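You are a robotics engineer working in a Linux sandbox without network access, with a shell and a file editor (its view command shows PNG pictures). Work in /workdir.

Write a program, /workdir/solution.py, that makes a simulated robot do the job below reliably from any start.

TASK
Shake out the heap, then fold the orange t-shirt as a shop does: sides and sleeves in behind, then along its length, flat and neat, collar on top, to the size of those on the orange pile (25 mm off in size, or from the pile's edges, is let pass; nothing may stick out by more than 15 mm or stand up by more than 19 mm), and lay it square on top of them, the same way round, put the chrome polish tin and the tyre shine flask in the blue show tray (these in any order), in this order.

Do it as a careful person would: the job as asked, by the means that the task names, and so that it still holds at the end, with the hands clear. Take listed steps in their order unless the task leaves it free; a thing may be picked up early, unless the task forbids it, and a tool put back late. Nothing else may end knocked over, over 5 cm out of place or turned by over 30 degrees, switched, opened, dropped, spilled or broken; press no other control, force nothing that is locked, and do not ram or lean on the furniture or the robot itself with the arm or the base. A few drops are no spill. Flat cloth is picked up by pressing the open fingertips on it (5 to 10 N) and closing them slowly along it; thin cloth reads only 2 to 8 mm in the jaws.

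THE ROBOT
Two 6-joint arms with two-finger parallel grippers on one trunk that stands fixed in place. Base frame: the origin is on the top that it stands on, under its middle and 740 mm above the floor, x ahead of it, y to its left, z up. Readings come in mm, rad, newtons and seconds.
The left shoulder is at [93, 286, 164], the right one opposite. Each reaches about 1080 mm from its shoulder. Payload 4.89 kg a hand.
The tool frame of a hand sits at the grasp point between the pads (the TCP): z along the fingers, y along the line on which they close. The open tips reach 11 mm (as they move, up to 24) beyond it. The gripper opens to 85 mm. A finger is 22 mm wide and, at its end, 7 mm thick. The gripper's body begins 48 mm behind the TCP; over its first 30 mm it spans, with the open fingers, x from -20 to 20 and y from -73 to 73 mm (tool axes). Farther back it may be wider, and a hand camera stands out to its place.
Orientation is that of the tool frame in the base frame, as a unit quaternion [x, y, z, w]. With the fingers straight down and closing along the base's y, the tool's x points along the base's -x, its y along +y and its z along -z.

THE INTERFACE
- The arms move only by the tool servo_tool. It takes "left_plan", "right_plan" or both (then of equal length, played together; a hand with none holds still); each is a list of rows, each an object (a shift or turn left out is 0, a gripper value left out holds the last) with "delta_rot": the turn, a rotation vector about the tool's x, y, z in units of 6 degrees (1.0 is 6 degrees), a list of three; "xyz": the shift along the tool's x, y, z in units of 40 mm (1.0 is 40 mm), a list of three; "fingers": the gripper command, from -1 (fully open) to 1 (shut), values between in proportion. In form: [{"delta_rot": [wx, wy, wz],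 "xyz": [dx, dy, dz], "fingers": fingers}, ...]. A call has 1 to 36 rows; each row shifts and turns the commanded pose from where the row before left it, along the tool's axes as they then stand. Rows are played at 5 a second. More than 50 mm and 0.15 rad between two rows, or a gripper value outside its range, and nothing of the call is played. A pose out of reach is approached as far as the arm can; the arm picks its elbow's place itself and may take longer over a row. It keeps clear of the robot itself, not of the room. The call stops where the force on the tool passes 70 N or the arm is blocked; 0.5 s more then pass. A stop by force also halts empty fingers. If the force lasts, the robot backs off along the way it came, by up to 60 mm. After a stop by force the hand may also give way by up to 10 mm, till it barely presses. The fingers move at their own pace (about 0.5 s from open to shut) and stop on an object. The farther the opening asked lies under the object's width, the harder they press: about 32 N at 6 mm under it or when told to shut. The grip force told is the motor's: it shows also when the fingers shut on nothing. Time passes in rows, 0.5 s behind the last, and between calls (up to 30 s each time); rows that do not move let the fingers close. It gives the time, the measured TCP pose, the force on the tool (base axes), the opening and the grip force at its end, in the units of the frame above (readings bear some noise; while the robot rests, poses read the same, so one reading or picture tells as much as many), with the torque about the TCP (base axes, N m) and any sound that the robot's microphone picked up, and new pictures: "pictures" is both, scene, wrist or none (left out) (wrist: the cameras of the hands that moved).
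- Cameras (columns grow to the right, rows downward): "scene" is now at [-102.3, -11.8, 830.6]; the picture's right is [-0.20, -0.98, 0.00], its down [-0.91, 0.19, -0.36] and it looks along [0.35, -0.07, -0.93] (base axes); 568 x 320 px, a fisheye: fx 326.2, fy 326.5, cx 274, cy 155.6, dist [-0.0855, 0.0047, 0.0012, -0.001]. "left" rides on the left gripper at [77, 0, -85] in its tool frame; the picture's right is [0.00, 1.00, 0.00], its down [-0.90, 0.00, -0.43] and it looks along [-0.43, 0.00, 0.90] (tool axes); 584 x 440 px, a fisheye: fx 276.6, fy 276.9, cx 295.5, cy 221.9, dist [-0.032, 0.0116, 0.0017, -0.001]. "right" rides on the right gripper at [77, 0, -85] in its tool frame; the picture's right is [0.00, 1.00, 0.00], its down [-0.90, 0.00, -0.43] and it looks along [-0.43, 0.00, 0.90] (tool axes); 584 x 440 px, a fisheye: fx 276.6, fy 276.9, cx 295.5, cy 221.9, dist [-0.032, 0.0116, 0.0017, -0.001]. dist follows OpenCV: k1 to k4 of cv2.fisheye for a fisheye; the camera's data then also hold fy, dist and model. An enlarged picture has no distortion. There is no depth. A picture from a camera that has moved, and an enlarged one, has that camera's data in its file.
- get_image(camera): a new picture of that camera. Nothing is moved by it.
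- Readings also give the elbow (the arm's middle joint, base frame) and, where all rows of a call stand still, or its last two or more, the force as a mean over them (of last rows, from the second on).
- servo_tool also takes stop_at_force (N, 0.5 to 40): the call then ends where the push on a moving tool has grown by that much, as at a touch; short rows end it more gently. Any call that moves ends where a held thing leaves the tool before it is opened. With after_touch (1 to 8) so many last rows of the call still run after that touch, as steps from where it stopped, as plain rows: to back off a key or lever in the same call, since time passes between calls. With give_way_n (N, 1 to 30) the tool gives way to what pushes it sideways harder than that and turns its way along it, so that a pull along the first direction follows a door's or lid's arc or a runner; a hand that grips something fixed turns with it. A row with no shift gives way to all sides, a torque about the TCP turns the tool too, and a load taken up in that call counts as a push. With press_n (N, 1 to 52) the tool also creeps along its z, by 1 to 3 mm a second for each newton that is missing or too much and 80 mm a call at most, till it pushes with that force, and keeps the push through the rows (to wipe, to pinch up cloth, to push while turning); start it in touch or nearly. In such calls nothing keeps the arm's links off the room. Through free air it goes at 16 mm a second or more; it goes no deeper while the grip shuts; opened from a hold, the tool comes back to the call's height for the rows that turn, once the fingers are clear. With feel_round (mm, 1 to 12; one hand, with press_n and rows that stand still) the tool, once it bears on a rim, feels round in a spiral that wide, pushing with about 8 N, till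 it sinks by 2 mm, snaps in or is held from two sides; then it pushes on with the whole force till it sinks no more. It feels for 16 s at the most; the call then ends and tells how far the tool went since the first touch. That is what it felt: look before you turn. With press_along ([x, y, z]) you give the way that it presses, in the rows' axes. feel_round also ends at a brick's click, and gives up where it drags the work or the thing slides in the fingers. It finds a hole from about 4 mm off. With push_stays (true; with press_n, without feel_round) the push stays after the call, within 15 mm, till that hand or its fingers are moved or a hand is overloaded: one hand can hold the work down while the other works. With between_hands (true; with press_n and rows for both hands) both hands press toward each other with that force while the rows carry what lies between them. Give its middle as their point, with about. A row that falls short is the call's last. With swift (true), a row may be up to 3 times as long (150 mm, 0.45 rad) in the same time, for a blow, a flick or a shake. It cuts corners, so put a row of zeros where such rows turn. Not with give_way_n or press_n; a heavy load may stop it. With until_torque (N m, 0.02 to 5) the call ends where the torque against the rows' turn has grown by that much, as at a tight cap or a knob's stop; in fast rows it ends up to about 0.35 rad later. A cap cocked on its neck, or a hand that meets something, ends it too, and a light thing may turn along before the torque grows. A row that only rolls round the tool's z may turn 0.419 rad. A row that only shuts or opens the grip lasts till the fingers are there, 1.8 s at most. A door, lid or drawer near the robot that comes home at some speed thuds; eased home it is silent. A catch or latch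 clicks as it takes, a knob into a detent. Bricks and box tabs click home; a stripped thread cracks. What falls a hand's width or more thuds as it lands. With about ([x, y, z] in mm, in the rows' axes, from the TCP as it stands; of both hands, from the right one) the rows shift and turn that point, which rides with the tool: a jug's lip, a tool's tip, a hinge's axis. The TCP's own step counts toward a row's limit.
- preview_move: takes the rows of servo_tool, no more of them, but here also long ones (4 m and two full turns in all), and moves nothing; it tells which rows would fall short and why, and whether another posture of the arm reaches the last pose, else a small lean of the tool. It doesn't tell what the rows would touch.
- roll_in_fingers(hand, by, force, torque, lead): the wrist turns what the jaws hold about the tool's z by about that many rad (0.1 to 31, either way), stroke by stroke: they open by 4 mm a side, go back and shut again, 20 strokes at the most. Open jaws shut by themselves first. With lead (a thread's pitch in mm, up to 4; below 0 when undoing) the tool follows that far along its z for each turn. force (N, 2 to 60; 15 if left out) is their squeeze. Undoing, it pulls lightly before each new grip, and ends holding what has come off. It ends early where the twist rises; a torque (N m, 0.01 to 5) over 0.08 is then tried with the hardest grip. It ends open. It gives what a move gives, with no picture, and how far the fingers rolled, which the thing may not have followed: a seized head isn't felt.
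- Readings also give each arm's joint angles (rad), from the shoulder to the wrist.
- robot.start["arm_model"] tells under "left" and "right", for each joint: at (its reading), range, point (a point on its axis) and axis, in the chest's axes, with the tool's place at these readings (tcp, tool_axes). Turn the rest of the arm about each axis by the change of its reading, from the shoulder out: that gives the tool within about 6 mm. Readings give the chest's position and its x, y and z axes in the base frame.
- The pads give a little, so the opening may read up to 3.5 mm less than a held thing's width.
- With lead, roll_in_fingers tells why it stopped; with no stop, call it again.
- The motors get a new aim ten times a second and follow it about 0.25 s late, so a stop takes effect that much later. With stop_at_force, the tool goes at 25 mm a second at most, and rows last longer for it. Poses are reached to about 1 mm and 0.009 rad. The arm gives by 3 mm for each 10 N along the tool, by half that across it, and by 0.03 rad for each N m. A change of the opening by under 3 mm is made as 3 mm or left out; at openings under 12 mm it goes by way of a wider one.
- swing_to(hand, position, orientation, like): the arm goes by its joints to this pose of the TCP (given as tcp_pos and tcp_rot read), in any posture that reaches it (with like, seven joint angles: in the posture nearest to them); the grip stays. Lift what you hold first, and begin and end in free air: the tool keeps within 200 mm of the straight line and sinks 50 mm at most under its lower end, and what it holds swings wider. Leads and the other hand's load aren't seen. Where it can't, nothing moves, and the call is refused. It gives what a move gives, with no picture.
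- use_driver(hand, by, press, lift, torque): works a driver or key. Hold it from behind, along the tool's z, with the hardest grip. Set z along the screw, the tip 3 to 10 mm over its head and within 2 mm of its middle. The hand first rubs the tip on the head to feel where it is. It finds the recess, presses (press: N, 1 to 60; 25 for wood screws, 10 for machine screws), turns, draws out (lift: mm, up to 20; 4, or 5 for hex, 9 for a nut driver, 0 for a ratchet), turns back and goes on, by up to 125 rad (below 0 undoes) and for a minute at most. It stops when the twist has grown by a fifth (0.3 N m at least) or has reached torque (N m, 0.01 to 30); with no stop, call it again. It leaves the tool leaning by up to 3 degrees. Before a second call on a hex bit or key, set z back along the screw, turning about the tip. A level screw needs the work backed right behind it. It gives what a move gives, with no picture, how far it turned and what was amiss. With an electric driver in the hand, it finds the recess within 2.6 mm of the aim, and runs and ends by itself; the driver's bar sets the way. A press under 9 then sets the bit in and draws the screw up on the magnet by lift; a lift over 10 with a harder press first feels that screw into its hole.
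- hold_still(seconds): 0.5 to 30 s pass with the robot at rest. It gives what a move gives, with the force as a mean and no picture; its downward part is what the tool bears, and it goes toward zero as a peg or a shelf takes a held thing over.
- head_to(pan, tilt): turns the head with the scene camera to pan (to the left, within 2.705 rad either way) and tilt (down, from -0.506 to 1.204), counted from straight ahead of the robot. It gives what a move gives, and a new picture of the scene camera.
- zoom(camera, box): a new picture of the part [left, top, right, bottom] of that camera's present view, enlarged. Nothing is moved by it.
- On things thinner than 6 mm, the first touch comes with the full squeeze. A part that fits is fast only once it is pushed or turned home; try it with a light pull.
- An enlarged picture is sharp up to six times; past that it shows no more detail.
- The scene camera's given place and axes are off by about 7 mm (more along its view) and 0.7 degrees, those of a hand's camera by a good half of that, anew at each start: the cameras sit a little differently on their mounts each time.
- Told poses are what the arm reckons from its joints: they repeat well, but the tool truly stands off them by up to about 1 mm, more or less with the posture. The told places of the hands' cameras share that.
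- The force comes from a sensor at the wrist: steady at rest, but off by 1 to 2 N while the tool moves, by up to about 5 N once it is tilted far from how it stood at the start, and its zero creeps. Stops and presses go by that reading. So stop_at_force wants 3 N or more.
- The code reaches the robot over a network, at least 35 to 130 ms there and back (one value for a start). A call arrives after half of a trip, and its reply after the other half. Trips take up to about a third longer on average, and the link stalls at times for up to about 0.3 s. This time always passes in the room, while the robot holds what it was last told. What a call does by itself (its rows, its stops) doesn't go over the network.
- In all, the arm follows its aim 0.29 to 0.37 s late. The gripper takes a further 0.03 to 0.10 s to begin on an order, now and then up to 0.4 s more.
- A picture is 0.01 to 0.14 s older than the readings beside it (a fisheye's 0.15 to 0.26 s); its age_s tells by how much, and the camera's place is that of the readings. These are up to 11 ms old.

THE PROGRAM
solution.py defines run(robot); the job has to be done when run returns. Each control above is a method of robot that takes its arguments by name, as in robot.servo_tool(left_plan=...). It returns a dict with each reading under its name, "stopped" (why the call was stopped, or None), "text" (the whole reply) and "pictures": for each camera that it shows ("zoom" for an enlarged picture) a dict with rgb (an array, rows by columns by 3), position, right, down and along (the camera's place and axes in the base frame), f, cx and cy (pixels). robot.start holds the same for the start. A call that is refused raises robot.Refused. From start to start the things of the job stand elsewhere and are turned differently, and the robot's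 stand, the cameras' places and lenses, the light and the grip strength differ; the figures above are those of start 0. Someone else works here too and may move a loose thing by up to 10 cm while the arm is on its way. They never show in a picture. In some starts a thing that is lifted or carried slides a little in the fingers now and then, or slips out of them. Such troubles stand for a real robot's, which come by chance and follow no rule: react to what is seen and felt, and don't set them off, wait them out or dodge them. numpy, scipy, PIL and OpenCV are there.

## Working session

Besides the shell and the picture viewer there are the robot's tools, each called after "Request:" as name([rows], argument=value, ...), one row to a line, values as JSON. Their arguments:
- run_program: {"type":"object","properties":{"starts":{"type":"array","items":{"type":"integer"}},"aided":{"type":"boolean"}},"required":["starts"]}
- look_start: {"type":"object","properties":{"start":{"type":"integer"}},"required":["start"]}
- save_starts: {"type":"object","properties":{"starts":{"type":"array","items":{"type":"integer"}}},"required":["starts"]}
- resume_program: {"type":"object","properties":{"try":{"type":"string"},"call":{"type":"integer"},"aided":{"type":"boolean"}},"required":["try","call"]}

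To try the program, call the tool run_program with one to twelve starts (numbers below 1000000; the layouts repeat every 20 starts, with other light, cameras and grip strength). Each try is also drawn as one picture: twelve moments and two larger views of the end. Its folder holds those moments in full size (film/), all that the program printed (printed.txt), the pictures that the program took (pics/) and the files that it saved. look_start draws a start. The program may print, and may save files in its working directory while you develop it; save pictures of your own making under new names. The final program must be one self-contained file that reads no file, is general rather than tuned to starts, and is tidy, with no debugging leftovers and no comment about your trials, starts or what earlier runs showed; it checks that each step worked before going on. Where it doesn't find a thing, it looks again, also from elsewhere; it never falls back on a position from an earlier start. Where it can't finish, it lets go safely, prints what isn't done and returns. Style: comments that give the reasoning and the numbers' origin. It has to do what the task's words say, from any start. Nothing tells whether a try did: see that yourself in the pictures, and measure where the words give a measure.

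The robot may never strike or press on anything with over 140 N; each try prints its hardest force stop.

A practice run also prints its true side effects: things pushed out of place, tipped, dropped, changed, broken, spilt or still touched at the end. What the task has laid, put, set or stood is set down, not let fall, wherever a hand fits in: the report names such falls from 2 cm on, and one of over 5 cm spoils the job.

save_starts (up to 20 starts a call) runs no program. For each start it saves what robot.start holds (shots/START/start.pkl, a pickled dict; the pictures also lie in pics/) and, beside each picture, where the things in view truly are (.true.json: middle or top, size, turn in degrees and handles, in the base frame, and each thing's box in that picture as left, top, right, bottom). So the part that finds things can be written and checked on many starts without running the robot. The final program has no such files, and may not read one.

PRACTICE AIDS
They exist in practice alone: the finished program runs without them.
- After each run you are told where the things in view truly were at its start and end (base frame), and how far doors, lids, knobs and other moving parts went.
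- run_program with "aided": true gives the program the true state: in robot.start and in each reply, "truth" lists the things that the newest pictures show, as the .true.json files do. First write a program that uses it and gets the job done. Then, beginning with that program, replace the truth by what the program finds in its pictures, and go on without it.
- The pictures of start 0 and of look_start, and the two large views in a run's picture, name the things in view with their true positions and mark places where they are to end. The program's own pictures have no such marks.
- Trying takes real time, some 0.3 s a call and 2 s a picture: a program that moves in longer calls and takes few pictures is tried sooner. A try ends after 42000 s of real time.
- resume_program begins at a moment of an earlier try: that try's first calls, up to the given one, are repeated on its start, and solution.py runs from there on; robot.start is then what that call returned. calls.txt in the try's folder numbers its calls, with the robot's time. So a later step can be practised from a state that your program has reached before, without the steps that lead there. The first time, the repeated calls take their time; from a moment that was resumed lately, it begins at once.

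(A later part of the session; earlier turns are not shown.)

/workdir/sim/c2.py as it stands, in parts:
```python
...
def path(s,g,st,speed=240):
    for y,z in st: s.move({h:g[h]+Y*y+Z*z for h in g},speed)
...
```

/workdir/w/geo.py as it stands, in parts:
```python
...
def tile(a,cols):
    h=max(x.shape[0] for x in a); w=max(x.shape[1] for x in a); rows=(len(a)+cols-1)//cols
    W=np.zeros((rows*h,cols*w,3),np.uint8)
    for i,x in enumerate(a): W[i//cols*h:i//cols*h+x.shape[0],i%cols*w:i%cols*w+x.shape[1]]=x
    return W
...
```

```bash
cd /workdir && for s in 40 41 42 43 47 48; do grep -h -m1 "^shift" runs/020_start$s/log.txt | cut -c1-120;  grep -h -m1 "truth folded" runs/020_start$s/log.txt; done; for s in 40 42 48; do echo "## $s"; grep -A4 "== stand_up" runs/020_start$s/log.txt | grep -E "==|stopped|g[1-9][0-9]" | cut -c1-130 | head -14; done; python3 - <<'EOF'
import sys,glob
sys.path.insert(0,'/workdir/w')
from geo import *
a=[]
for s in (40,42,48):
    fs=sorted(glob.glob(f'/workdir/runs/020_start{s}/f_*'))[3:]
    for f in (fs+fs[-1:]*9)[:9]: a.append(cv2.resize(cv2.imread(f),(200,200)))
cv2.imwrite('/workdir/w/t.png',tile(a,9))
EOF
```

```text
shift [-8.5 -3.  10. ] edges -450.0 372.0 things_end 258 lane 483 flask_end 118 Box([851.1  21.7] -0.1deg 286x372)
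   truth folded orange t-shirt Box([849.9  21.2] 0.0deg 286x372) max u 993
shift [ 2.  5. -2.] edges -504.0 325.5 things_end 270 lane 505 flask_end 197 Box([921.9   5.6] 13.4deg 286x372)
   truth folded orange t-shirt Box([921.4   3.5] 14.0deg 286x372) max u 1105
shift [ 7.   0.5 -2. ] edges -499.5 327.0 things_end 276 lane 504 flask_end 231 Box([905.  -15.8] -9.8deg 286x372)
   truth folded orange t-shirt Box([902.3 -15.6] -10.0deg 286x372) max u 1075
shift [-0.5  2.5 -6. ] edges -397.5 421.5 things_end 334 lane 565 flask_end 249 Box([941.6  70.1] -1.0deg 286x372)
   truth folded orange t-shirt Box([941.2  70. ] -1.0deg 286x372) max u 1087
shift [ 0.  0. 14.] edges -504.0 325.5 things_end 314 lane 555 flask_end 291 Box([949.8 -25.1] 3.5deg 286x372)
   truth folded orange t-shirt Box([946.8 -23.3] 4.0deg 286x372) max u 1102
shift [6.5 9.  0. ] edges -499.5 321.0 things_end 294 lane 519 flask_end 218 Box([895.9   2.7] 2.5deg 286x372)
   truth folded orange t-shirt Box([893.1   0.7] 3.0deg 286x372) max u 1046
## 40
== stand_up (Box([  86. -324.] -34.8deg 38x62)) min 0.8
 42 servo_tool  6 wall   4.2 t=55.1 | R [  86.8 -324.8   17.1] y55 l0 w85.0 g0 F[-0.8 -0.8  1.5] stopped in row 6 (right hand): th
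== stand_up (Box([  84.1 -327.9] -33.7deg 37x63)) min 1.0
 51 servo_tool  6 wall   4.4 t=68.7 | R [  84.1 -328.2   15.6] y56 l0 w85.0 g0 F[-0.6  0.2  0.7] stopped in row 6 (right hand): th
== stand_up (Box([  83.2 -328.8] -33.7deg 37x63)) min 1.3
 60 servo_tool  6 wall   4.2 t=82.5 | R [  83.4 -329.3   14.3] y56 l0 w85.0 g0 F[-1.1  0.6  1.2] stopped in row 6 (right hand): th
== stand_up (Box([  83.6 -329.3] -33.7deg 37x63)) min 1.5
 69 servo_tool  6 wall   4.3 t=96.4 | R [  83.8 -330.    14.5] y56 l0 w85.0 g0 F[-1.2  0.4 -0.2] stopped in row 6 (right hand): th
== stand_up (Box([  83.2 -329.5] -34.3deg 38x64)) min 1.7
 79 servo_tool  4 wall   2.1 t=112.8 | R [  82.2 -329.6   17.2] y55 l0 w59.1 g37 F[-0.1  0.1 -2.2] 
== stand_up (Box([  81.4 -330.2] -32.5deg 37x63)) min 2.0
 89 servo_tool  4 wall   1.9 t=128.0 | R [  81.1 -330.    17.2] y57 l0 w57.7 g39 F[-0.6 -0.2 -2.1] 
== stand_up (Box([  81.7 -331.3] -27.6deg 37x63)) min 2.2
 99 servo_tool  4 wall   1.7 t=143.2 | R [  82.3 -330.7   15.1] y61 l0 w51.4 g40 F[-0.5  0.6 -1.3] 
## 42
== stand_up (Box([ 104.5 -409.1] 88.7deg 22x63)) min 0.9
 49 servo_tool  4 wall   2.8 t=65.9 | R [ 104.9 -408.5   13.7] y-1 l0 w30.0 g18 F[-0.6 -0.9 -0.7] 
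 50 servo_tool 15 wall   4.5 t=69.4 | R [ 378.8 -326.6   75. ] y-81 l0 w25.2 g0 F[-0.5 -0.2 -0.6] stopped in row 15 (right hand): 
== stand_up (Box([ 295.2 -378.7] 25.0deg 31x59)) min 1.4
 67 servo_tool  4 wall   2.0 t=97.3 | R [ 294.6 -378.7   14.1] y-65 l0 w44.0 g18 F[-0.7 -0.1 -1.7] 
 68 servo_tool  8 wall   3.0 t=99.7 | R [ 406.3 -318.8   76.5] y-89 l0 w44.0 g18 F[-0.4 -0.8 -1.6] 
== stand_up (Box([ 409.  -318.1] 0.0deg 28x57)) min 1.9
 79 servo_tool  4 wall   1.6 t=123.7 | R [ 408.5 -312.4   10.9] y-90 l44 w44.0 g18 F[-1.8 -1.4 -1. ] 
 80 servo_tool 15 wall   5.5 t=127.5 | R [ 409.6 -313.    76. ] y-90 l45 w44.0 g19 F[ 1.3  0.7 -1.1] 
## 48
== stand_up (Box([ 193.8 -367.4] -26.6deg 38x63)) min 0.8
 43 servo_tool  4 wall   2.1 t=54.1 | R [ 192.9 -366.8   15.5] y63 l0 w53.9 g36 F[ 0.1 -0.  -1. ] 
== stand_up (Box([ 192.9 -369.7] -25.6deg 38x63)) min 1.0
 53 servo_tool  4 wall   2.0 t=68.9 | R [ 192.9 -369.5   17.1] y64 l0 w55.2 g35 F[ 0.1  0.6 -1.7] 
== stand_up (Box([ 186.  -370.7] -28.6deg 37x64)) min 1.2
 63 servo_tool  4 wall   1.9 t=84.0 | R [ 186.1 -370.7   15.6] y61 l0 w50.5 g37 F[-0.4  0.4 -0.9] 
== stand_up (Box([ 182.5 -371.3] -33.7deg 37x64)) min 1.5
 73 servo_tool  4 wall   1.9 t=98.5 | R [ 182.3 -371.4   14.9] y56 l0 w48.7 g38 F[-0.6  0.4 -1.3] 
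== stand_up (Box([ 179.6 -370.9] -33.7deg 36x64)) min 1.7
 83 servo_tool  4 wall   2.1 t=113.1 | R [ 179.9 -370.5   14.7] y56 l0 w44.0 g19 F[-0.1 -0.4 -1.6] 
 84 servo_tool 12 wall   3.8 t=116.2 | R [ 424.9 -320.8   75.8] y89 l0 w44.0 g19 F[-0.1 -0.1 -1.6] 
== stand_up (Box([ 421.4 -321. ] 0.0deg 31x60)) min 2.1
 95 servo_tool  4 wall   1.8 t=137.7 | R [ 421.4 -316.2   11.2] y-90 l45 w44.0 g19 F[-1.4 -0.8  0.2] 
 96 servo_tool 15 wall   4.7 t=141.3 | R [ 421.5 -315.3   75.8] y-89 l44 w44.0 g19 F[-0.1  1.3 -1.9] 
```

View /workdir/w/t.png

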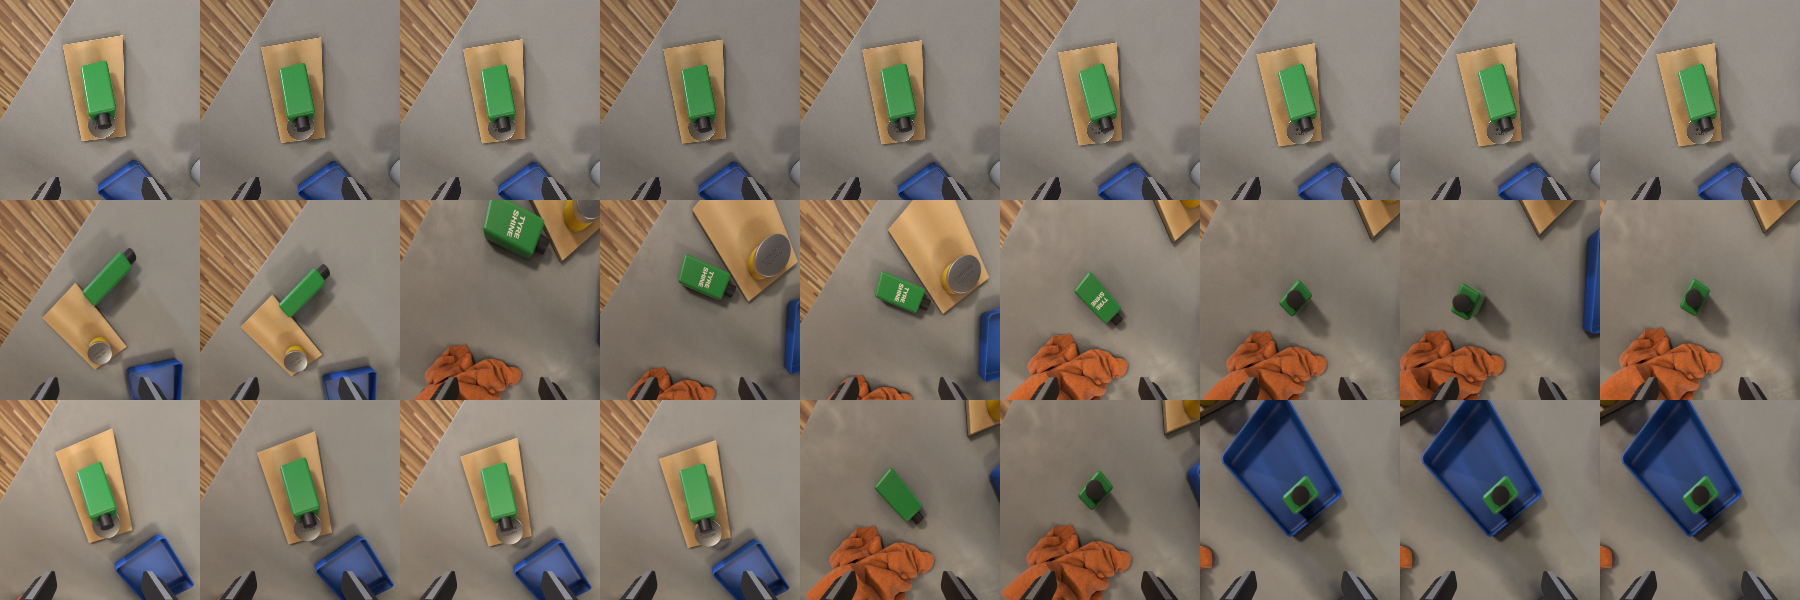

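```bash
cd /workdir && ls w | head -100 && wc -l w/p1.py w/p2.py w/p3.py && cat w/v20.py && cat w/v19.py
```

```text
big.py
cal.py
clear.py
cyc.py
dg.py
dr.sh
dry.py
e1.py
e2.py
e3.py
e4.py
ed.py
fin.py
fin2.py
fin3.py
geo.py
hm.py
hx.py
layouts.pkl
lg.sh
lib0.py
lib1.py
m0.png
m1.png
mk.py
mom.py
opt.py
ov.py
p1.py
p1_017.py
p1_019.py
p2.py
p2_010.py
p2_012.py
p2_017.py
p2_019.py
p3.py
p3_009.py
p3_010.py
p3_012.py
p3_013.py
p3_014.py
p3_017.py
p3_019.py
pr.py
r1.py
r1_017.py
r2.py
r2_017.py
rv.py
scan.py
seq.py
show.py
sites.py
st.py
t.png
t1.png
t2.png
t3.png
t6.png
tt.py
tv.py
tv2.py
v10.py
v11.py
v12.py
v13.py
v14.py
v15.py
v16.py
v18.py
v19.py
v20.py
v9.py
  251 w/p1.py
  327 w/p2.py
  738 w/p3.py
 1316 total
VARIANTS = {40: dict(PUSH=0), 41: dict(PUSH=150), 42: dict(PUSH=180), 43: dict(PUSH=120), 47: dict(PUSH=60), 48: dict(PUSH=20)}
def MAIN(robot):
    job = Job(robot); job.survey(); job.withdraw(above(job.pile.middle))
    f = job.locate(find_flask, job.board.middle, 170); d = heading(PUSH * DEG); yaw = wrap(PUSH * DEG, np.pi)
    job.arms.move({R: [Pose(f.middle - 55 * d, z, yaw, gap=0) for z in (170, 88)] + [Pose(f.middle + 40 * d, z, yaw, gap=0) for z in (88, 170)]}, 30)
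    snap(robot, 'toppled'); report(job)
    try: job.put_flask_in_tray(); job.put_tin_in_tray()
    except Trouble as e: NOTES.append(str(e))
    job.put_down(); job.withdraw(OVERVIEWS[0])
@around('locate')
def _(f, self, find, near, z):
    def g(picture, spot):
        r = find(picture, spot); print('   found', show(r))
        if find is find_flask: SNAP[0] += 1; cv2.imwrite('f_%02d.png' % SNAP[0], picture.rgb[:, :, ::-1])
        return r
    return f(self, g, near, z)
FORCE_REDO = 1; MINUTES = 135
VARIANTS = {40: dict(FORCE_OFFSET=(0, 18)), 42: dict(FORCE_OFFSET=(18, 0)), 47: dict(FORCE_OFFSET=(-12, -14))}
```

```bash
cd /workdir && cat w/p1.py
```

```text
"""Folds a heaped t-shirt onto the pile of folded ones, then puts the tin and the flask in the tray.

Lengths are in mm and angles in rad. All places are in the bench's axes: u runs along the bench,
away from the robot, v across it to the left, z up from its top.

The shirt is handled in short actions. Each ends with the shirt lying free, and a picture from
above then decides on the next one, so a slip or a poor fold is simply met by an earlier action:

  heap -> diagonal -> face down, far side folded -> strip -> packet -> turned round -> on the pile

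The right arm can't reach over the pile, so the pile is drawn closer for the last action and then
pushed back. On the pile the shirt is measured against the task's limits, and folded anew if need be.
"""
import cv2
import numpy as np
from scipy.spatial.transform import Rotation

L, R = "left", "right"
DEG = np.pi / 180
UP = np.array([0.0, 0.0, 1.0])
TO_BENCH = Rotation.from_rotvec(-45 * DEG * UP)  # the robot is mounted at 45 degrees to its bench
FINGERS_DOWN = Rotation.from_quat([0, 1, 0, 0])

# The arms, from robot.start["arm_model"]: where their feet stand, the shoulder's height, the length
# of upper arm plus forearm, and the wrist's offsets (behind the TCP, sideways, along the last link).
FOOT = {L: np.array([339.0, 255.0]), R: np.array([-255.0, -339.0])}
SHOULDER_Z, ARM_LENGTH, WRIST_BACK, WRIST_SIDE, WRIST_LINK = 164, 817, 242, 134, 100
MAX_STRETCH = 0.985  # of ARM_LENGTH; the elbow's stop is just beyond
OPEN, FINGER, FINGER_WIDTH = 85, 7, 22
WIDEST_GRIP = 53  # the tin's


class Trouble(Exception):
    """An action did not work out. The hands let go and the scene is looked at again."""


def vec(*values):
    return np.array(values, float)


def norm(a):
    return np.linalg.norm(a, axis=-1)


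def unit(a):
    return a / norm(a)


def heading(angle):
    return vec(np.cos(angle), np.sin(angle))


def angle_of(d):
    return np.arctan2(d[1], d[0])


def left_of(d):
    return vec(-d[1], d[0])


def right_of(d):
    return vec(d[1], -d[0])


def wrap(angle, period=2 * np.pi):
    return (angle + period / 2) % period - period / 2


# ------------------------------------------------------------------------------------------ arms

def tip_reach(gap):
    """How far the fingertips stand beyond the TCP: they swing on 57 mm links, from 11 to 24 mm."""
    return np.sqrt(57 ** 2 - (gap / 2 - 5.5) ** 2) - 32.7


def tilt(lean):
    """The turn that makes downward fingers point towards `lean`, by as many rad as it is long."""
    return Rotation.from_rotvec([lean[1], -lean[0], 0])


class Pose:
    """A hand, told by the point between its fingertips, since that is what holds the cloth.

    yaw is the way the hand's camera faces; the jaws close across it. gap None keeps the opening.
    """

    def __init__(self, at, z, yaw, lean=(0, 0), gap=None):
        self.at, self.z, self.yaw, self.lean, self.gap = vec(*at), z, yaw, vec(*lean), gap

    @classmethod
    def of(cls, tips, rotation, near_yaw=0):
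        along = rotation.apply(UP)
        lean = along[:2] / max(norm(along[:2]), 1e-9) * np.arccos(np.clip(-along[2], -1, 1))
        facing = (tilt(lean).inv() * rotation).apply([-1, 0, 0])
        return cls(tips[:2], tips[2], near_yaw + wrap(angle_of(facing) - near_yaw), lean)

    @property
    def tips(self):
        return vec(*self.at, self.z)

    @property
    def rotation(self):
        return tilt(self.lean) * Rotation.from_rotvec(self.yaw * UP) * FINGERS_DOWN

    def but(self, **changes):
        return Pose(**{**vars(self), **changes})

    def turned(self, rotvec):
        """Turned about the fingertips."""
        return Pose.of(self.tips, Rotation.from_rotvec(rotvec) * self.rotation, self.yaw).but(gap=self.gap)

    def towards(self, other, share):
        return Pose(*(getattr(self, k) + share * (getattr(other, k) - getattr(self, k))
                      for k in ("at", "z", "yaw", "lean")))


def arm_stretch(hand, tcp, along):
    """How far the arm is stretched (1 is straight), and its wrist's distance from its foot's axis."""
    wrist = tcp - WRIST_BACK * along - vec(*FOOT[hand], SHOULDER_Z)
    radius = norm(wrist[..., :2])
    offset = np.arcsin(WRIST_SIDE / np.maximum(radius, WRIST_SIDE))
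    swing = np.arctan2(wrist[..., 1], wrist[..., 0]) + (offset if hand == L else -offset)
    side = np.stack([-np.sin(swing), np.cos(swing), 0 * swing], -1)
    link = np.cross(along, side)
    forearm_end = wrist - WRIST_LINK * link / (norm(link)[..., None] + 1e-9)
    return np.sqrt(np.maximum(norm(forearm_end) ** 2 - WRIST_SIDE ** 2, 0)) / ARM_LENGTH, radius


def within_reach(hand, pose, gap):
    """The TCP and rotation for a pose, leaned about the fingertips as little as the arm needs."""
    outward = unit(pose.at - FOOT[hand])
    angles = np.arange(-100, 101) * DEG
    turns = Rotation.from_rotvec(np.outer(angles, [outward[1], -outward[0], 0]))
    along = turns.apply(pose.rotation.apply(UP))
    tcp = pose.tips - tip_reach(gap) * along
    stretch, radius = arm_stretch(hand, tcp, along)
    # Near the bench the wrist must stay 268 mm from the foot's axis to clear the shoulder, above it 240.
    least_radius = np.interp(pose.z, [80, 180], [268, 240])
    excess = np.maximum(stretch - MAX_STRETCH, 0) * ARM_LENGTH + np.maximum(least_radius - radius, 0)
    best = int(np.argmin(excess + np.abs(angles) + 1e3 * (along[:, 2] > 0.05)))
    return tcp[best], turns[best] * pose.rotation


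def resting(hand, pose, height):
    """The pose raised or lowered till the lowest corner of its fingertips is at that height."""
    rise_x, rise_y, _ = np.abs(within_reach(hand, pose.but(z=height + 10), pose.gap)[1].as_matrix()[2])
    return pose.but(z=height + FINGER_WIDTH / 2 * rise_x + (pose.gap / 2 + FINGER) * rise_y)


class Arms:
    """Turns waypoints into rows of servo_tool, and keeps the newest readings."""

    def __init__(self, robot):
        self.robot, self.state = robot, robot.start
        self.asked = {hand: self.gap(hand) for hand in (L, R)}

    def gap(self, hand):
        return min(self.state[hand + "_grip_width"], OPEN)

    def push(self, hand):
        """The upward force on the hand. Its zero creeps, so only differences count."""
        return self.state[hand + "_contact_force"][2]

    def tool(self, hand):
        return (TO_BENCH.apply(self.state[hand + "_tcp_pos"]),
                TO_BENCH * Rotation.from_quat(self.state[hand + "_tcp_rot"]))

    def pose(self, hand):
        tcp, rotation = self.tool(hand)
        joints = self.state[hand + "_joint angles"]
        # The first and last joint tell on which turn the yaw is, so that no move winds the wrist up.
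        rough_yaw = (joints[0] - joints[-1]) * (1 if hand == R else -1) - 45 * DEG
        return Pose.of(tcp + tip_reach(self.asked[hand]) * rotation.apply(UP), rotation, rough_yaw)

    def rows(self, ways, steps):
        """The rows for each hand, evenly paced within each leg, and the leg that each row belongs to."""
        last = {hand: self.tool(hand) for hand in ways}
        start = {hand: self.pose(hand) for hand in ways}
        gaps = dict(self.asked)
        plans, legs = {hand: [] for hand in ways}, []
        for leg, step in enumerate(steps):
            goal = {hand: way[min(leg, len(way) - 1)] for hand, way in ways.items()}
            before = dict(gaps)
            gaps.update({hand: g.gap for hand, g in goal.items() if g.gap is not None})

            def tool_at(hand, share):
                gap = before[hand] + share * (gaps[hand] - before[hand])
                return within_reach(hand, start[hand].towards(goal[hand], share), gap)

            turn = np.clip(step / 340, 0.14, 0.42)  # just under the limits of plain and swift rows
            shares, effort = np.linspace(0, 1, 13), np.zeros(13)
            for hand in ways:
                tools = [last[hand]] + [tool_at(hand, s) for s in shares[1:]]
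                for i, (a, b) in enumerate(zip(tools, tools[1:]), 1):
                    effort[i] = max(effort[i], norm(b[0] - a[0]) / step, (a[1].inv() * b[1]).magnitude() / turn, 1e-6)
            count = int(np.ceil(effort.sum()))
            for share in np.interp(np.arange(1, count + 1) / count, np.cumsum(effort) / effort.sum(), shares):
                moves = {}
                for hand in ways:
                    (p0, r0), (p1, r1) = last[hand], tool_at(hand, share)
                    moves[hand] = (p1 - p0, (r0.inv() * r1).as_rotvec(), r0)
                    last[hand] = p1, r1
                # The lean for reach can set in abruptly; such a row is cut up to stay within the limits.
                limit = 3 if step > 50 else 1
                parts = int(max(max(norm(d) / 49.5, norm(w) / 0.149) for d, w, _ in moves.values()) / limit) + 1
                for part in range(parts):
                    legs.append(leg)
                    for hand, (shift, spin, r0) in moves.items():
                        axes = r0 * Rotation.from_rotvec(spin * part / parts)
                        row = {"xyz": (axes.inv().apply(shift) / parts / 40).tolist(),
                               "delta_rot": (spin / parts / (6 * DEG)).tolist()}
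                        if goal[hand].gap is not None:
                            row["fingers"] = float(1 - 2 * goal[hand].gap / OPEN)
                        plans[hand].append(row)
            start = goal
        return plans, legs

    def move(self, ways, step=48, **options):
        """Plays the hands' lists of poses together. step is the mm per row, one for all legs or one each."""
        count = max(map(len, ways.values()))
        steps = list(np.broadcast_to(step, count))
        plans, legs = self.rows(ways, steps)
        if max(steps) > 50:
            options["swift"] = True
        for first in range(0, len(legs), 36):
            part = {hand: plan[first:first + 36] for hand, plan in plans.items()}
            try:
                self.state = self.robot.servo_tool(**{hand + "_plan": rows for hand, rows in part.items()}, **options)
            except self.robot.Refused as refusal:
                raise Trouble(f"a move was refused: {refusal}") from refusal
            stopped = self.state["stopped"]
            short = [int(text.split()[1].strip(",")) for key, text in self.state.items() if "out of reach" in key]
            # Cloth that has bulged between wide open fingers is said to leave them, though it wasn't held.
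            brushed = bool(stopped) and "left the tool" in stopped and min(map(self.gap, ways)) > WIDEST_GRIP
            last_row = int(stopped.split()[3]) if brushed else min(short, default=None)
            for hand, rows in part.items():
                for row in rows[:last_row]:
                    self.asked[hand] = (1 - row["fingers"]) * OPEN / 2 if "fingers" in row else self.asked[hand]
            if stopped and not brushed:
                self.asked.update({hand: self.gap(hand) for hand in ways})
                if "stop_at_force" in options:
                    return
                raise Trouble("a move was stopped: " + stopped)
            if last_row:
                # A row that falls short ends the call too. A waypoint may be skipped, the goal may not.
                leg = legs[first + last_row - 1] + (not brushed)
                if leg < count:
                    rest = {hand: way[min(leg, len(way) - 1):] for hand, way in ways.items()}
                    return self.move(rest, steps[leg:], **{k: v for k, v in options.items() if k != "swift"})
                if any(norm(self.pose(hand).tips - way[-1].tips) > 15 for hand, way in ways.items()):
                    raise Trouble("a hand can't get to its goal")
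```

```bash
cd /workdir && cat w/p2.py
```

```text
# -------------------------------------------------------------------------------------- pictures

# The shirt lying flat, measured from above: x across from its middle, y from the hem.
HALF_WIDTH, HALF_SPAN, LENGTH = 229, 352, 667  # to the side seam, to the sleeve's tip, to the collar's points
COLLAR_WIDTH, NECK_DEPTH = 152, 23  # between the collar's points
# The sizes of the other things.
PILE_WIDTH, PILE_LENGTH, PILE_TOP = 286, 372, 39
FOLD_X, FOLDED_THICKNESS = PILE_WIDTH / 2, PILE_TOP / 2
TRAY_TOP, TRAY_FLOOR, BOARD_TOP = 30, 4, 10
TIN_WIDTH, TIN_HEIGHT = 52, 36
FLASK_WIDTH, FLASK_DEPTH, FLASK_SHOULDER, FLASK_HEIGHT = 44, 30, 85, 103


class Box:
    """A rectangle on the bench. `axis` runs along its length."""

    def __init__(self, middle, axis, width, length):
        self.middle, self.axis, self.width, self.length = middle, axis, width, length
        self.across = right_of(axis)

    @classmethod
    def around(cls, points):
        middle, (a, b), degrees = cv2.minAreaRect(points.astype(np.float32))
        axis = heading(degrees * DEG) if a > b else left_of(heading(degrees * DEG))
        return cls(vec(*middle), axis if axis[1] > 0 else -axis, min(a, b), max(a, b))

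    def point(self, x, y):
        return self.middle + x * self.across + y * self.axis

    def corners(self, margin=0):
        x, y = self.width / 2 + margin, self.length / 2 + margin
        return np.array([self.point(x, y), self.point(-x, y), self.point(-x, -y), self.point(x, -y)])

    def outside(self, points):
        """How far points lie outside; negative within."""
        d = points - self.middle
        return np.maximum(np.abs(d @ self.across) - self.width / 2, np.abs(d @ self.axis) - self.length / 2)


class Picture:
    """An enlarged picture of a hand's camera; those have no distortion."""

    def __init__(self, picture, shift):
        self.rgb, self.f, self.centre = picture["rgb"], picture["f"], vec(picture["cx"], picture["cy"])
        self.position = TO_BENCH.apply(picture["position"]) + shift
        self.axes = TO_BENCH.apply([picture[k] for k in ("right", "down", "along")])

    def pixels(self, points):
        d = (points - self.position) @ self.axes.T
        return self.centre + self.f * d[..., :2] / np.maximum(d[..., 2:], 1)

    def seen_on(self, points, z, plane):
        """Where points at height z appear on a map of another plane."""
        eye = self.position
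        return eye[:2] + (points - eye[:2]) * (eye[2] - plane) / (eye[2] - z)


class Map:
    """A picture redrawn to scale on the level plane at height z, its colours relative to the grey bench."""

    def __init__(self, picture, z, low, high, cell=1.5):
        self.picture, self.z, self.low, self.cell = picture, z, vec(*low), cell
        self.places = np.stack(np.meshgrid(*(np.arange(a, b, cell) for a, b in zip(low, high))), -1)
        pixels = picture.pixels(np.dstack([self.places, np.full(self.places.shape[:2], z)])).astype(np.float32)
        rgb = cv2.GaussianBlur(cv2.remap(picture.rgb, pixels, None, cv2.INTER_LINEAR), (3, 3), 0) + 1.0
        whole = picture.rgb[::4, ::4].reshape(-1, 3) + 1.0
        green, blue = whole[:, 1] / whole[:, 0], whole[:, 2] / whole[:, 0]
        grey = whole[(green > 0.84) & (blue > 0.68) & (blue < 1.3) & (whole[:, 0] > 70)]
        self.rgb = rgb / (np.median(grey, 0) if len(grey) else 128)
        self.seen = rgb.sum(-1) > 4
        self.green, self.blue = self.rgb[..., 1] / self.rgb[..., 0], self.rgb[..., 2] / self.rgb[..., 0]

    def cells(self, points):
        return np.round((points - self.low) / self.cell).astype(np.int32)

    def disc(self, diameter):
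        return cv2.getStructuringElement(cv2.MORPH_ELLIPSE, (int(diameter / self.cell) | 1,) * 2)

    def is_plain(self):
        return (np.abs(self.green - 1) < 0.08) & (np.abs(self.blue - 1) < 0.17) & self.seen

    def is_blue(self):
        return (self.blue > 1.8) & (self.blue > 1.25 * self.green)

    def is_green(self):
        return (self.green > 1.3) & (self.green > 1.3 * self.blue)

    def is_wood(self):
        return (self.green > 0.7) & (self.green < 0.92) & (self.blue > 0.35) & (self.blue < 0.75)

    def is_orange(self):
        # The cloth has green/red 0.48, and 0.69 where it blurs half into the bench. Parts of the
        # wooden floor and deep shadows reach that too, so it only counts right beside plain, lit cloth.
        sure = np.uint8((self.green < 0.6) & (self.blue < 0.42) & (self.rgb[..., 0] > 0.35))
        sure = cv2.morphologyEx(sure, cv2.MORPH_OPEN, self.disc(7))
        return (self.green < 0.69) & (self.blue < 0.55) & (cv2.dilate(sure, self.disc(13)) > 0)

    def blobs(self, mask, least_area, bridge=3):
        """The patches of a mask, largest first, with holes filled and gaps up to `bridge` closed."""
        mask = cv2.morphologyEx(np.uint8(mask), cv2.MORPH_CLOSE, self.disc(bridge))
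        mask = cv2.morphologyEx(mask, cv2.MORPH_OPEN, self.disc(5))
        contours, _ = cv2.findContours(mask, cv2.RETR_EXTERNAL, cv2.CHAIN_APPROX_NONE)
        contours = [c for c in contours if cv2.contourArea(c) * self.cell ** 2 > least_area]
        return [Blob(self, c) for c in sorted(contours, key=cv2.contourArea, reverse=True)]

    def hidden_by(self, box, height):
        """The cells that a thing of that height covers in this picture."""
        corners = box.corners(8)
        seen = np.vstack([self.picture.seen_on(corners, z, self.z) for z in (0, height)])
        mask = np.zeros(self.seen.shape, np.uint8)
        return cv2.fillConvexPoly(mask, cv2.convexHull(self.cells(seen)), 1) > 0


class Blob:
    """A patch on a map."""

    def __init__(self, chart, contour):
        self.map = chart
        self.mask = cv2.drawContours(np.zeros(chart.seen.shape, np.uint8), [contour], -1, 1, -1) > 0
        self.outline = chart.low + contour[:, 0] * chart.cell
        self.points = chart.places[self.mask]
        self.middle, self.area = self.points.mean(0), len(self.points) * chart.cell ** 2
        self.box = Box.around(self.outline)
        self.fill = self.area / (self.box.width * self.box.length)

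    def extreme(self, direction):
        return self.outline[np.argmax(self.outline @ direction)]

    def edge(self, start, direction):
        """Where the patch ends on the line through `start`, going along `direction`."""
        d = self.outline - start
        along = (d @ direction)[np.abs(d @ left_of(direction)) < 3]
        if not len(along):
            raise Trouble("the shirt's outline is not where it should be")
        return start + along.max() * direction

    def inward(self, point):
        """The direction from a point of the outline into the patch."""
        return unit(self.points[norm(self.points - point) < 45].mean(0) - point)

    def print_middle(self):
        """The middle of the white print, which is on the shirt's front; None if it doesn't show."""
        white = self.mask & (self.map.green > 0.8) & (self.map.rgb[..., 1] > 0.95)
        white &= cv2.erode(np.uint8(self.mask), self.map.disc(25)) > 0
        # Its white parts cover about 5000 mm^2.
        return self.map.places[white].mean(0) if white.sum() * self.map.cell ** 2 > 2500 else None

    def walk(self, start, distance, direction):
        """The point of the outline at that distance from `start`, on the side that `direction` tells."""
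        ring = self.outline[np.abs(norm(self.outline - start) - distance) < 2]
        if not len(ring):
            raise Trouble("the shirt's outline is not where it should be")
        return ring[np.argmax(ring @ direction)]

    def collar(self):
        """The middle between the collar's points and the way it faces: the hull bridges the neck there."""
        hull = cv2.convexHull(self.outline.astype(np.float32))[:, 0].astype(float)
        found = []
        for a, b in zip(hull, np.roll(hull, 1, 0)):
            top, axis = (a + b) / 2, left_of(unit(b - a))
            axis = axis * np.sign((top - self.middle) @ axis)
            if abs(norm(b - a) - COLLAR_WIDTH) < 30 and unit(top - self.middle) @ axis > 0.9:
                found.append((abs((top - self.edge(top, axis)) @ axis - NECK_DEPTH), top, axis))
        misfit, *collar = min(found, key=lambda entry: entry[0], default=[np.inf])
        return collar if misfit < 14 else None


def bench_edges(chart):
    """v of the bench's right and left edge: the widest band in which its grey shows."""
    share = chart.is_plain()[:, np.abs(chart.places[0, :, 0] - 560) < 220].mean(1)
    ends = np.flatnonzero(np.diff(np.r_[0, share > 0.12, 0])).reshape(-1, 2)
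    if not len(ends):
        raise Trouble("the bench is not in view")
    return chart.low[1] + ends[np.argmax(np.diff(ends)), :] * chart.cell


def as_diagonal(shirt):
    """Grips for lay_face_down and the shirt's axis at the first, if it lies as lay_diagonal leaves it.

    The sleeve that hung free then lies flat at the near left, its top edge running away from the robot.
    """
    corner, cuff = shirt.extreme(vec(0, -1)), shirt.extreme(vec(-1, 1))
    if norm(shirt.outline - cuff).max() < 400:
        return None
    shoulder = shirt.walk(cuff, 250, vec(1, 1))  # that far from the sleeve's tip the side fold is to begin
    top_edge = unit(shoulder - cuff)
    axis = heading(angle_of(top_edge) + 56 * DEG)  # that edge slopes by 34 degrees
    # A flat sleeve has a straight top edge, and its cuff at right angles to that.
    bulge = (shirt.edge((cuff + shoulder) / 2, left_of(top_edge)) - cuff) @ left_of(top_edge)
    skew = unit(shirt.walk(cuff, 90, right_of(top_edge)) - cuff) @ top_edge
    sleeve_is_flat = abs(angle_of(top_edge)) < 40 * DEG and abs(bulge - 5) < 17 and abs(skew) < 0.45
    if sleeve_is_flat and 400 < norm(shoulder - corner) < 650:
        return shoulder - 20 * axis, corner + 18 * shirt.inward(corner), axis
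    return None


def as_flat(shirt, top, axis):
    """The same grips on a shirt that lies either face up, if its near half is spread out."""
    across = right_of(axis)
    corner = shirt.extreme(-across - 1.5 * axis)
    side, hem = (unit(shirt.walk(corner, 150, way) - corner) for way in (axis, across))
    # With one side folded in it still covers 250000 mm^2, and its collar's middle is 705 from a hem corner.
    if axis[1] < 0.8 or shirt.area < 215000 or not 630 < norm(top - corner) < 735 or abs(side @ hem) > 0.4:
        return None
    shoulder = shirt.edge(top - (FOLD_X - 8) * across, axis)  # the fold's loop adds 8
    return shoulder - 20 * axis, corner + 18 * shirt.inward(corner), axis


def as_half_folded(shirt, top, axis):
    """A point of the far fold, its direction, and the near sleeve's tip and hem corner, if all lie right."""
    for _ in range(2):
        fold = np.array([shirt.edge(top - y * axis, right_of(axis)) for y in np.linspace(70, 570, 9)])
        axis = unit(fold[:4].mean(0) - fold[5:].mean(0))
    across = right_of(axis)
    tip, corner = shirt.extreme(-across), shirt.extreme(-across - 1.5 * axis)
    places = (np.array([fold.mean(0), tip, corner]) - top) @ across
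    if np.ptp(fold @ across) < 35 and (np.abs(places - (FOLD_X, -HALF_SPAN, -HALF_WIDTH)) < (35, 60, 70)).all():
        return fold.mean(0), axis, tip, corner
    return None


def as_folded(shirt, axis):
    """The rectangle of a shirt whose sides are folded in, and how far its outline strays from it."""
    for _ in range(2):
        along = (shirt.outline - shirt.middle) @ axis
        # The shoulders slope for the top 35 mm, and the other end's corners are rounded.
        stations = shirt.middle + np.outer(np.linspace(along.min() + 40, along.max() - 65, 9), axis)
        sides = [np.array([shirt.edge(s, side * right_of(axis)) for s in stations]) for side in (-1, 1)]
        centres = np.mean(sides, 0)
        axis = unit(centres[5:].mean(0) - centres[:4].mean(0))
    middle, across = centres.mean(0), right_of(axis)
    bottom = np.mean([shirt.edge(middle + x * across, -axis) for x in np.linspace(-80, 80, 5)], 0) @ axis
    top = (shirt.outline @ axis).max()
    middle = middle + ((top + bottom) / 2 - middle @ axis) * axis
    box = Box(middle, axis, norm(sides[1] - sides[0]).mean(), top - bottom)
    return box, max(np.abs(box.outside(np.vstack(sides))).max(), box.outside(shirt.outline).max())


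class Relief:
    """The height of the cloth around a point, over the pile's top, from two pictures taken side by side.

    Redrawn on the level at which a spot truly lies, both pictures show the same weave there.
    """

    def __init__(self, pictures, middle):
        def charts(height):
            return [Map(picture, PILE_TOP + height, middle - 280, middle + 280, 2) for picture in pictures]

        def likeness(height):
            shades = (np.log(chart.rgb.sum(-1)) for chart in charts(height))
            a, b = (shade - cv2.GaussianBlur(shade, (0, 0), 4) for shade in shades)
            ab, aa, bb = (cv2.GaussianBlur(product, (0, 0), 3) for product in (a * b, a * a, b * b))
            return cv2.GaussianBlur(ab / np.sqrt(aa * bb + 1e-12), (0, 0), 5)

        levels = np.arange(-30, 80, 2)
        self.heights = levels[np.argmax([likeness(height) for height in levels], 0)]
        self.map, other = charts(16)  # about the height at which a folded shirt's edges bulge furthest
        cloth = self.map.blobs(self.map.is_orange() & other.is_orange(), 5e4)
        if not cloth:
            raise Trouble("the pile is not in view")
        self.cloth = cloth[0].mask
        # By the outline the two pictures see different things, so heights don't count there.
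        self.inner = cv2.erode(np.uint8(self.cloth), self.map.disc(45)) > 0


class Stacked:
    """The shirt on the pile, in the pile's axes. It has the pile's colour, so it is told by its height."""

    def __init__(self, relief, pile):
        def in_pile_axes(points):
            return (points - pile.middle) @ np.transpose([pile.across, pile.axis])

        heights, inner = relief.heights, relief.inner
        raised = relief.map.blobs(relief.cloth & (heights > 6), 2e4)
        if not raised:
            raise Trouble("the shirt is neither on the bench nor on the pile")
        self.face_up = raised[0].print_middle() is not None
        # The outermost 1 % of it is 6 to 8 wide, and 24 at the collar, whose points are too thin to show.
        self.low, self.high = np.percentile(in_pile_axes(raised[0].points), [1, 99], axis=0) + [[-6, -8], [6, 24]]
        self.top = np.percentile(heights[inner], 99.5)
        smooth = cv2.GaussianBlur(1.0 * heights * inner, (0, 0), 6)
        self.hump = in_pile_axes(relief.map.places[inner][np.argmax(smooth[inner])])

    def fault(self):
        """What is amiss by the task's limits, or None."""
        size = vec(PILE_WIDTH, PILE_LENGTH)
        faults = {"its front is not on top": not self.face_up,
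                  "it is not of the pile's size": np.abs(self.high - self.low - size).max() > 25,
                  "it lies off the pile's edges": np.abs([self.low + size / 2, self.high - size / 2]).max() > 25,
                  "it doesn't lie flat": self.top > FOLDED_THICKNESS + 19}
        return next((text for text, found in faults.items() if found), None)


def find_tray(picture, near):
    chart = Map(picture, TRAY_TOP, near - 250, near + 250)
    return next((b.box for b in chart.blobs(chart.is_blue(), 1.5e4, 9) if 110 < b.box.width < 160), None)


def find_flask(picture, near):
    """The flask's green body; only from right above does a standing one show just its shoulders.

    The axis of one that has toppled points to its black cap.
    """
    chart = Map(picture, BOARD_TOP + FLASK_SHOULDER, near - 250, near + 250, 1)
    for box in (blob.box for blob in chart.blobs(chart.is_green(), 500, 25)):
        dark = [np.sum(chart.rgb[norm(chart.places - box.point(0, end * box.length / 2)) < 14].max(-1) < 0.4)
                for end in (1, -1)]
        return Box(box.middle, box.axis if dark[0] >= dark[1] else -box.axis, box.width, box.length)
    return None


def find_tin(picture, near):
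    """The tin's lid mirrors the room, so it is known by its round rim rather than by a colour."""
    chart = Map(picture, BOARD_TOP + TIN_HEIGHT, near - 250, near + 250, 1)
    shade = cv2.GaussianBlur(np.log(chart.rgb), (0, 0), 1)
    slope_v, slope_u = np.gradient(shade, axis=(0, 1))
    rim = []
    for d in heading(np.arange(0, 360, 10) * DEG).T:
        outward, sideways = (np.abs(slope_u * a + slope_v * b).max(-1) for a, b in (d, left_of(d)))
        edge = cv2.dilate(np.clip((outward - sideways) / 0.03, 0, 1), chart.disc(3))
        rim.append(np.roll(edge, -np.round(TIN_WIDTH / 2 * d[::-1]).astype(int), (0, 1)))
    score = cv2.GaussianBlur(np.mean(rim, 0), (0, 0), 1)
    best = np.unravel_index(np.argmax(score), score.shape)
    # All of the rim has to show: the flask and the tray's corners make up as much as 0.87 of a circle.
    return Box(chart.places[best], vec(0, 1), TIN_WIDTH, TIN_WIDTH) if score[best] > 0.9 else None
```

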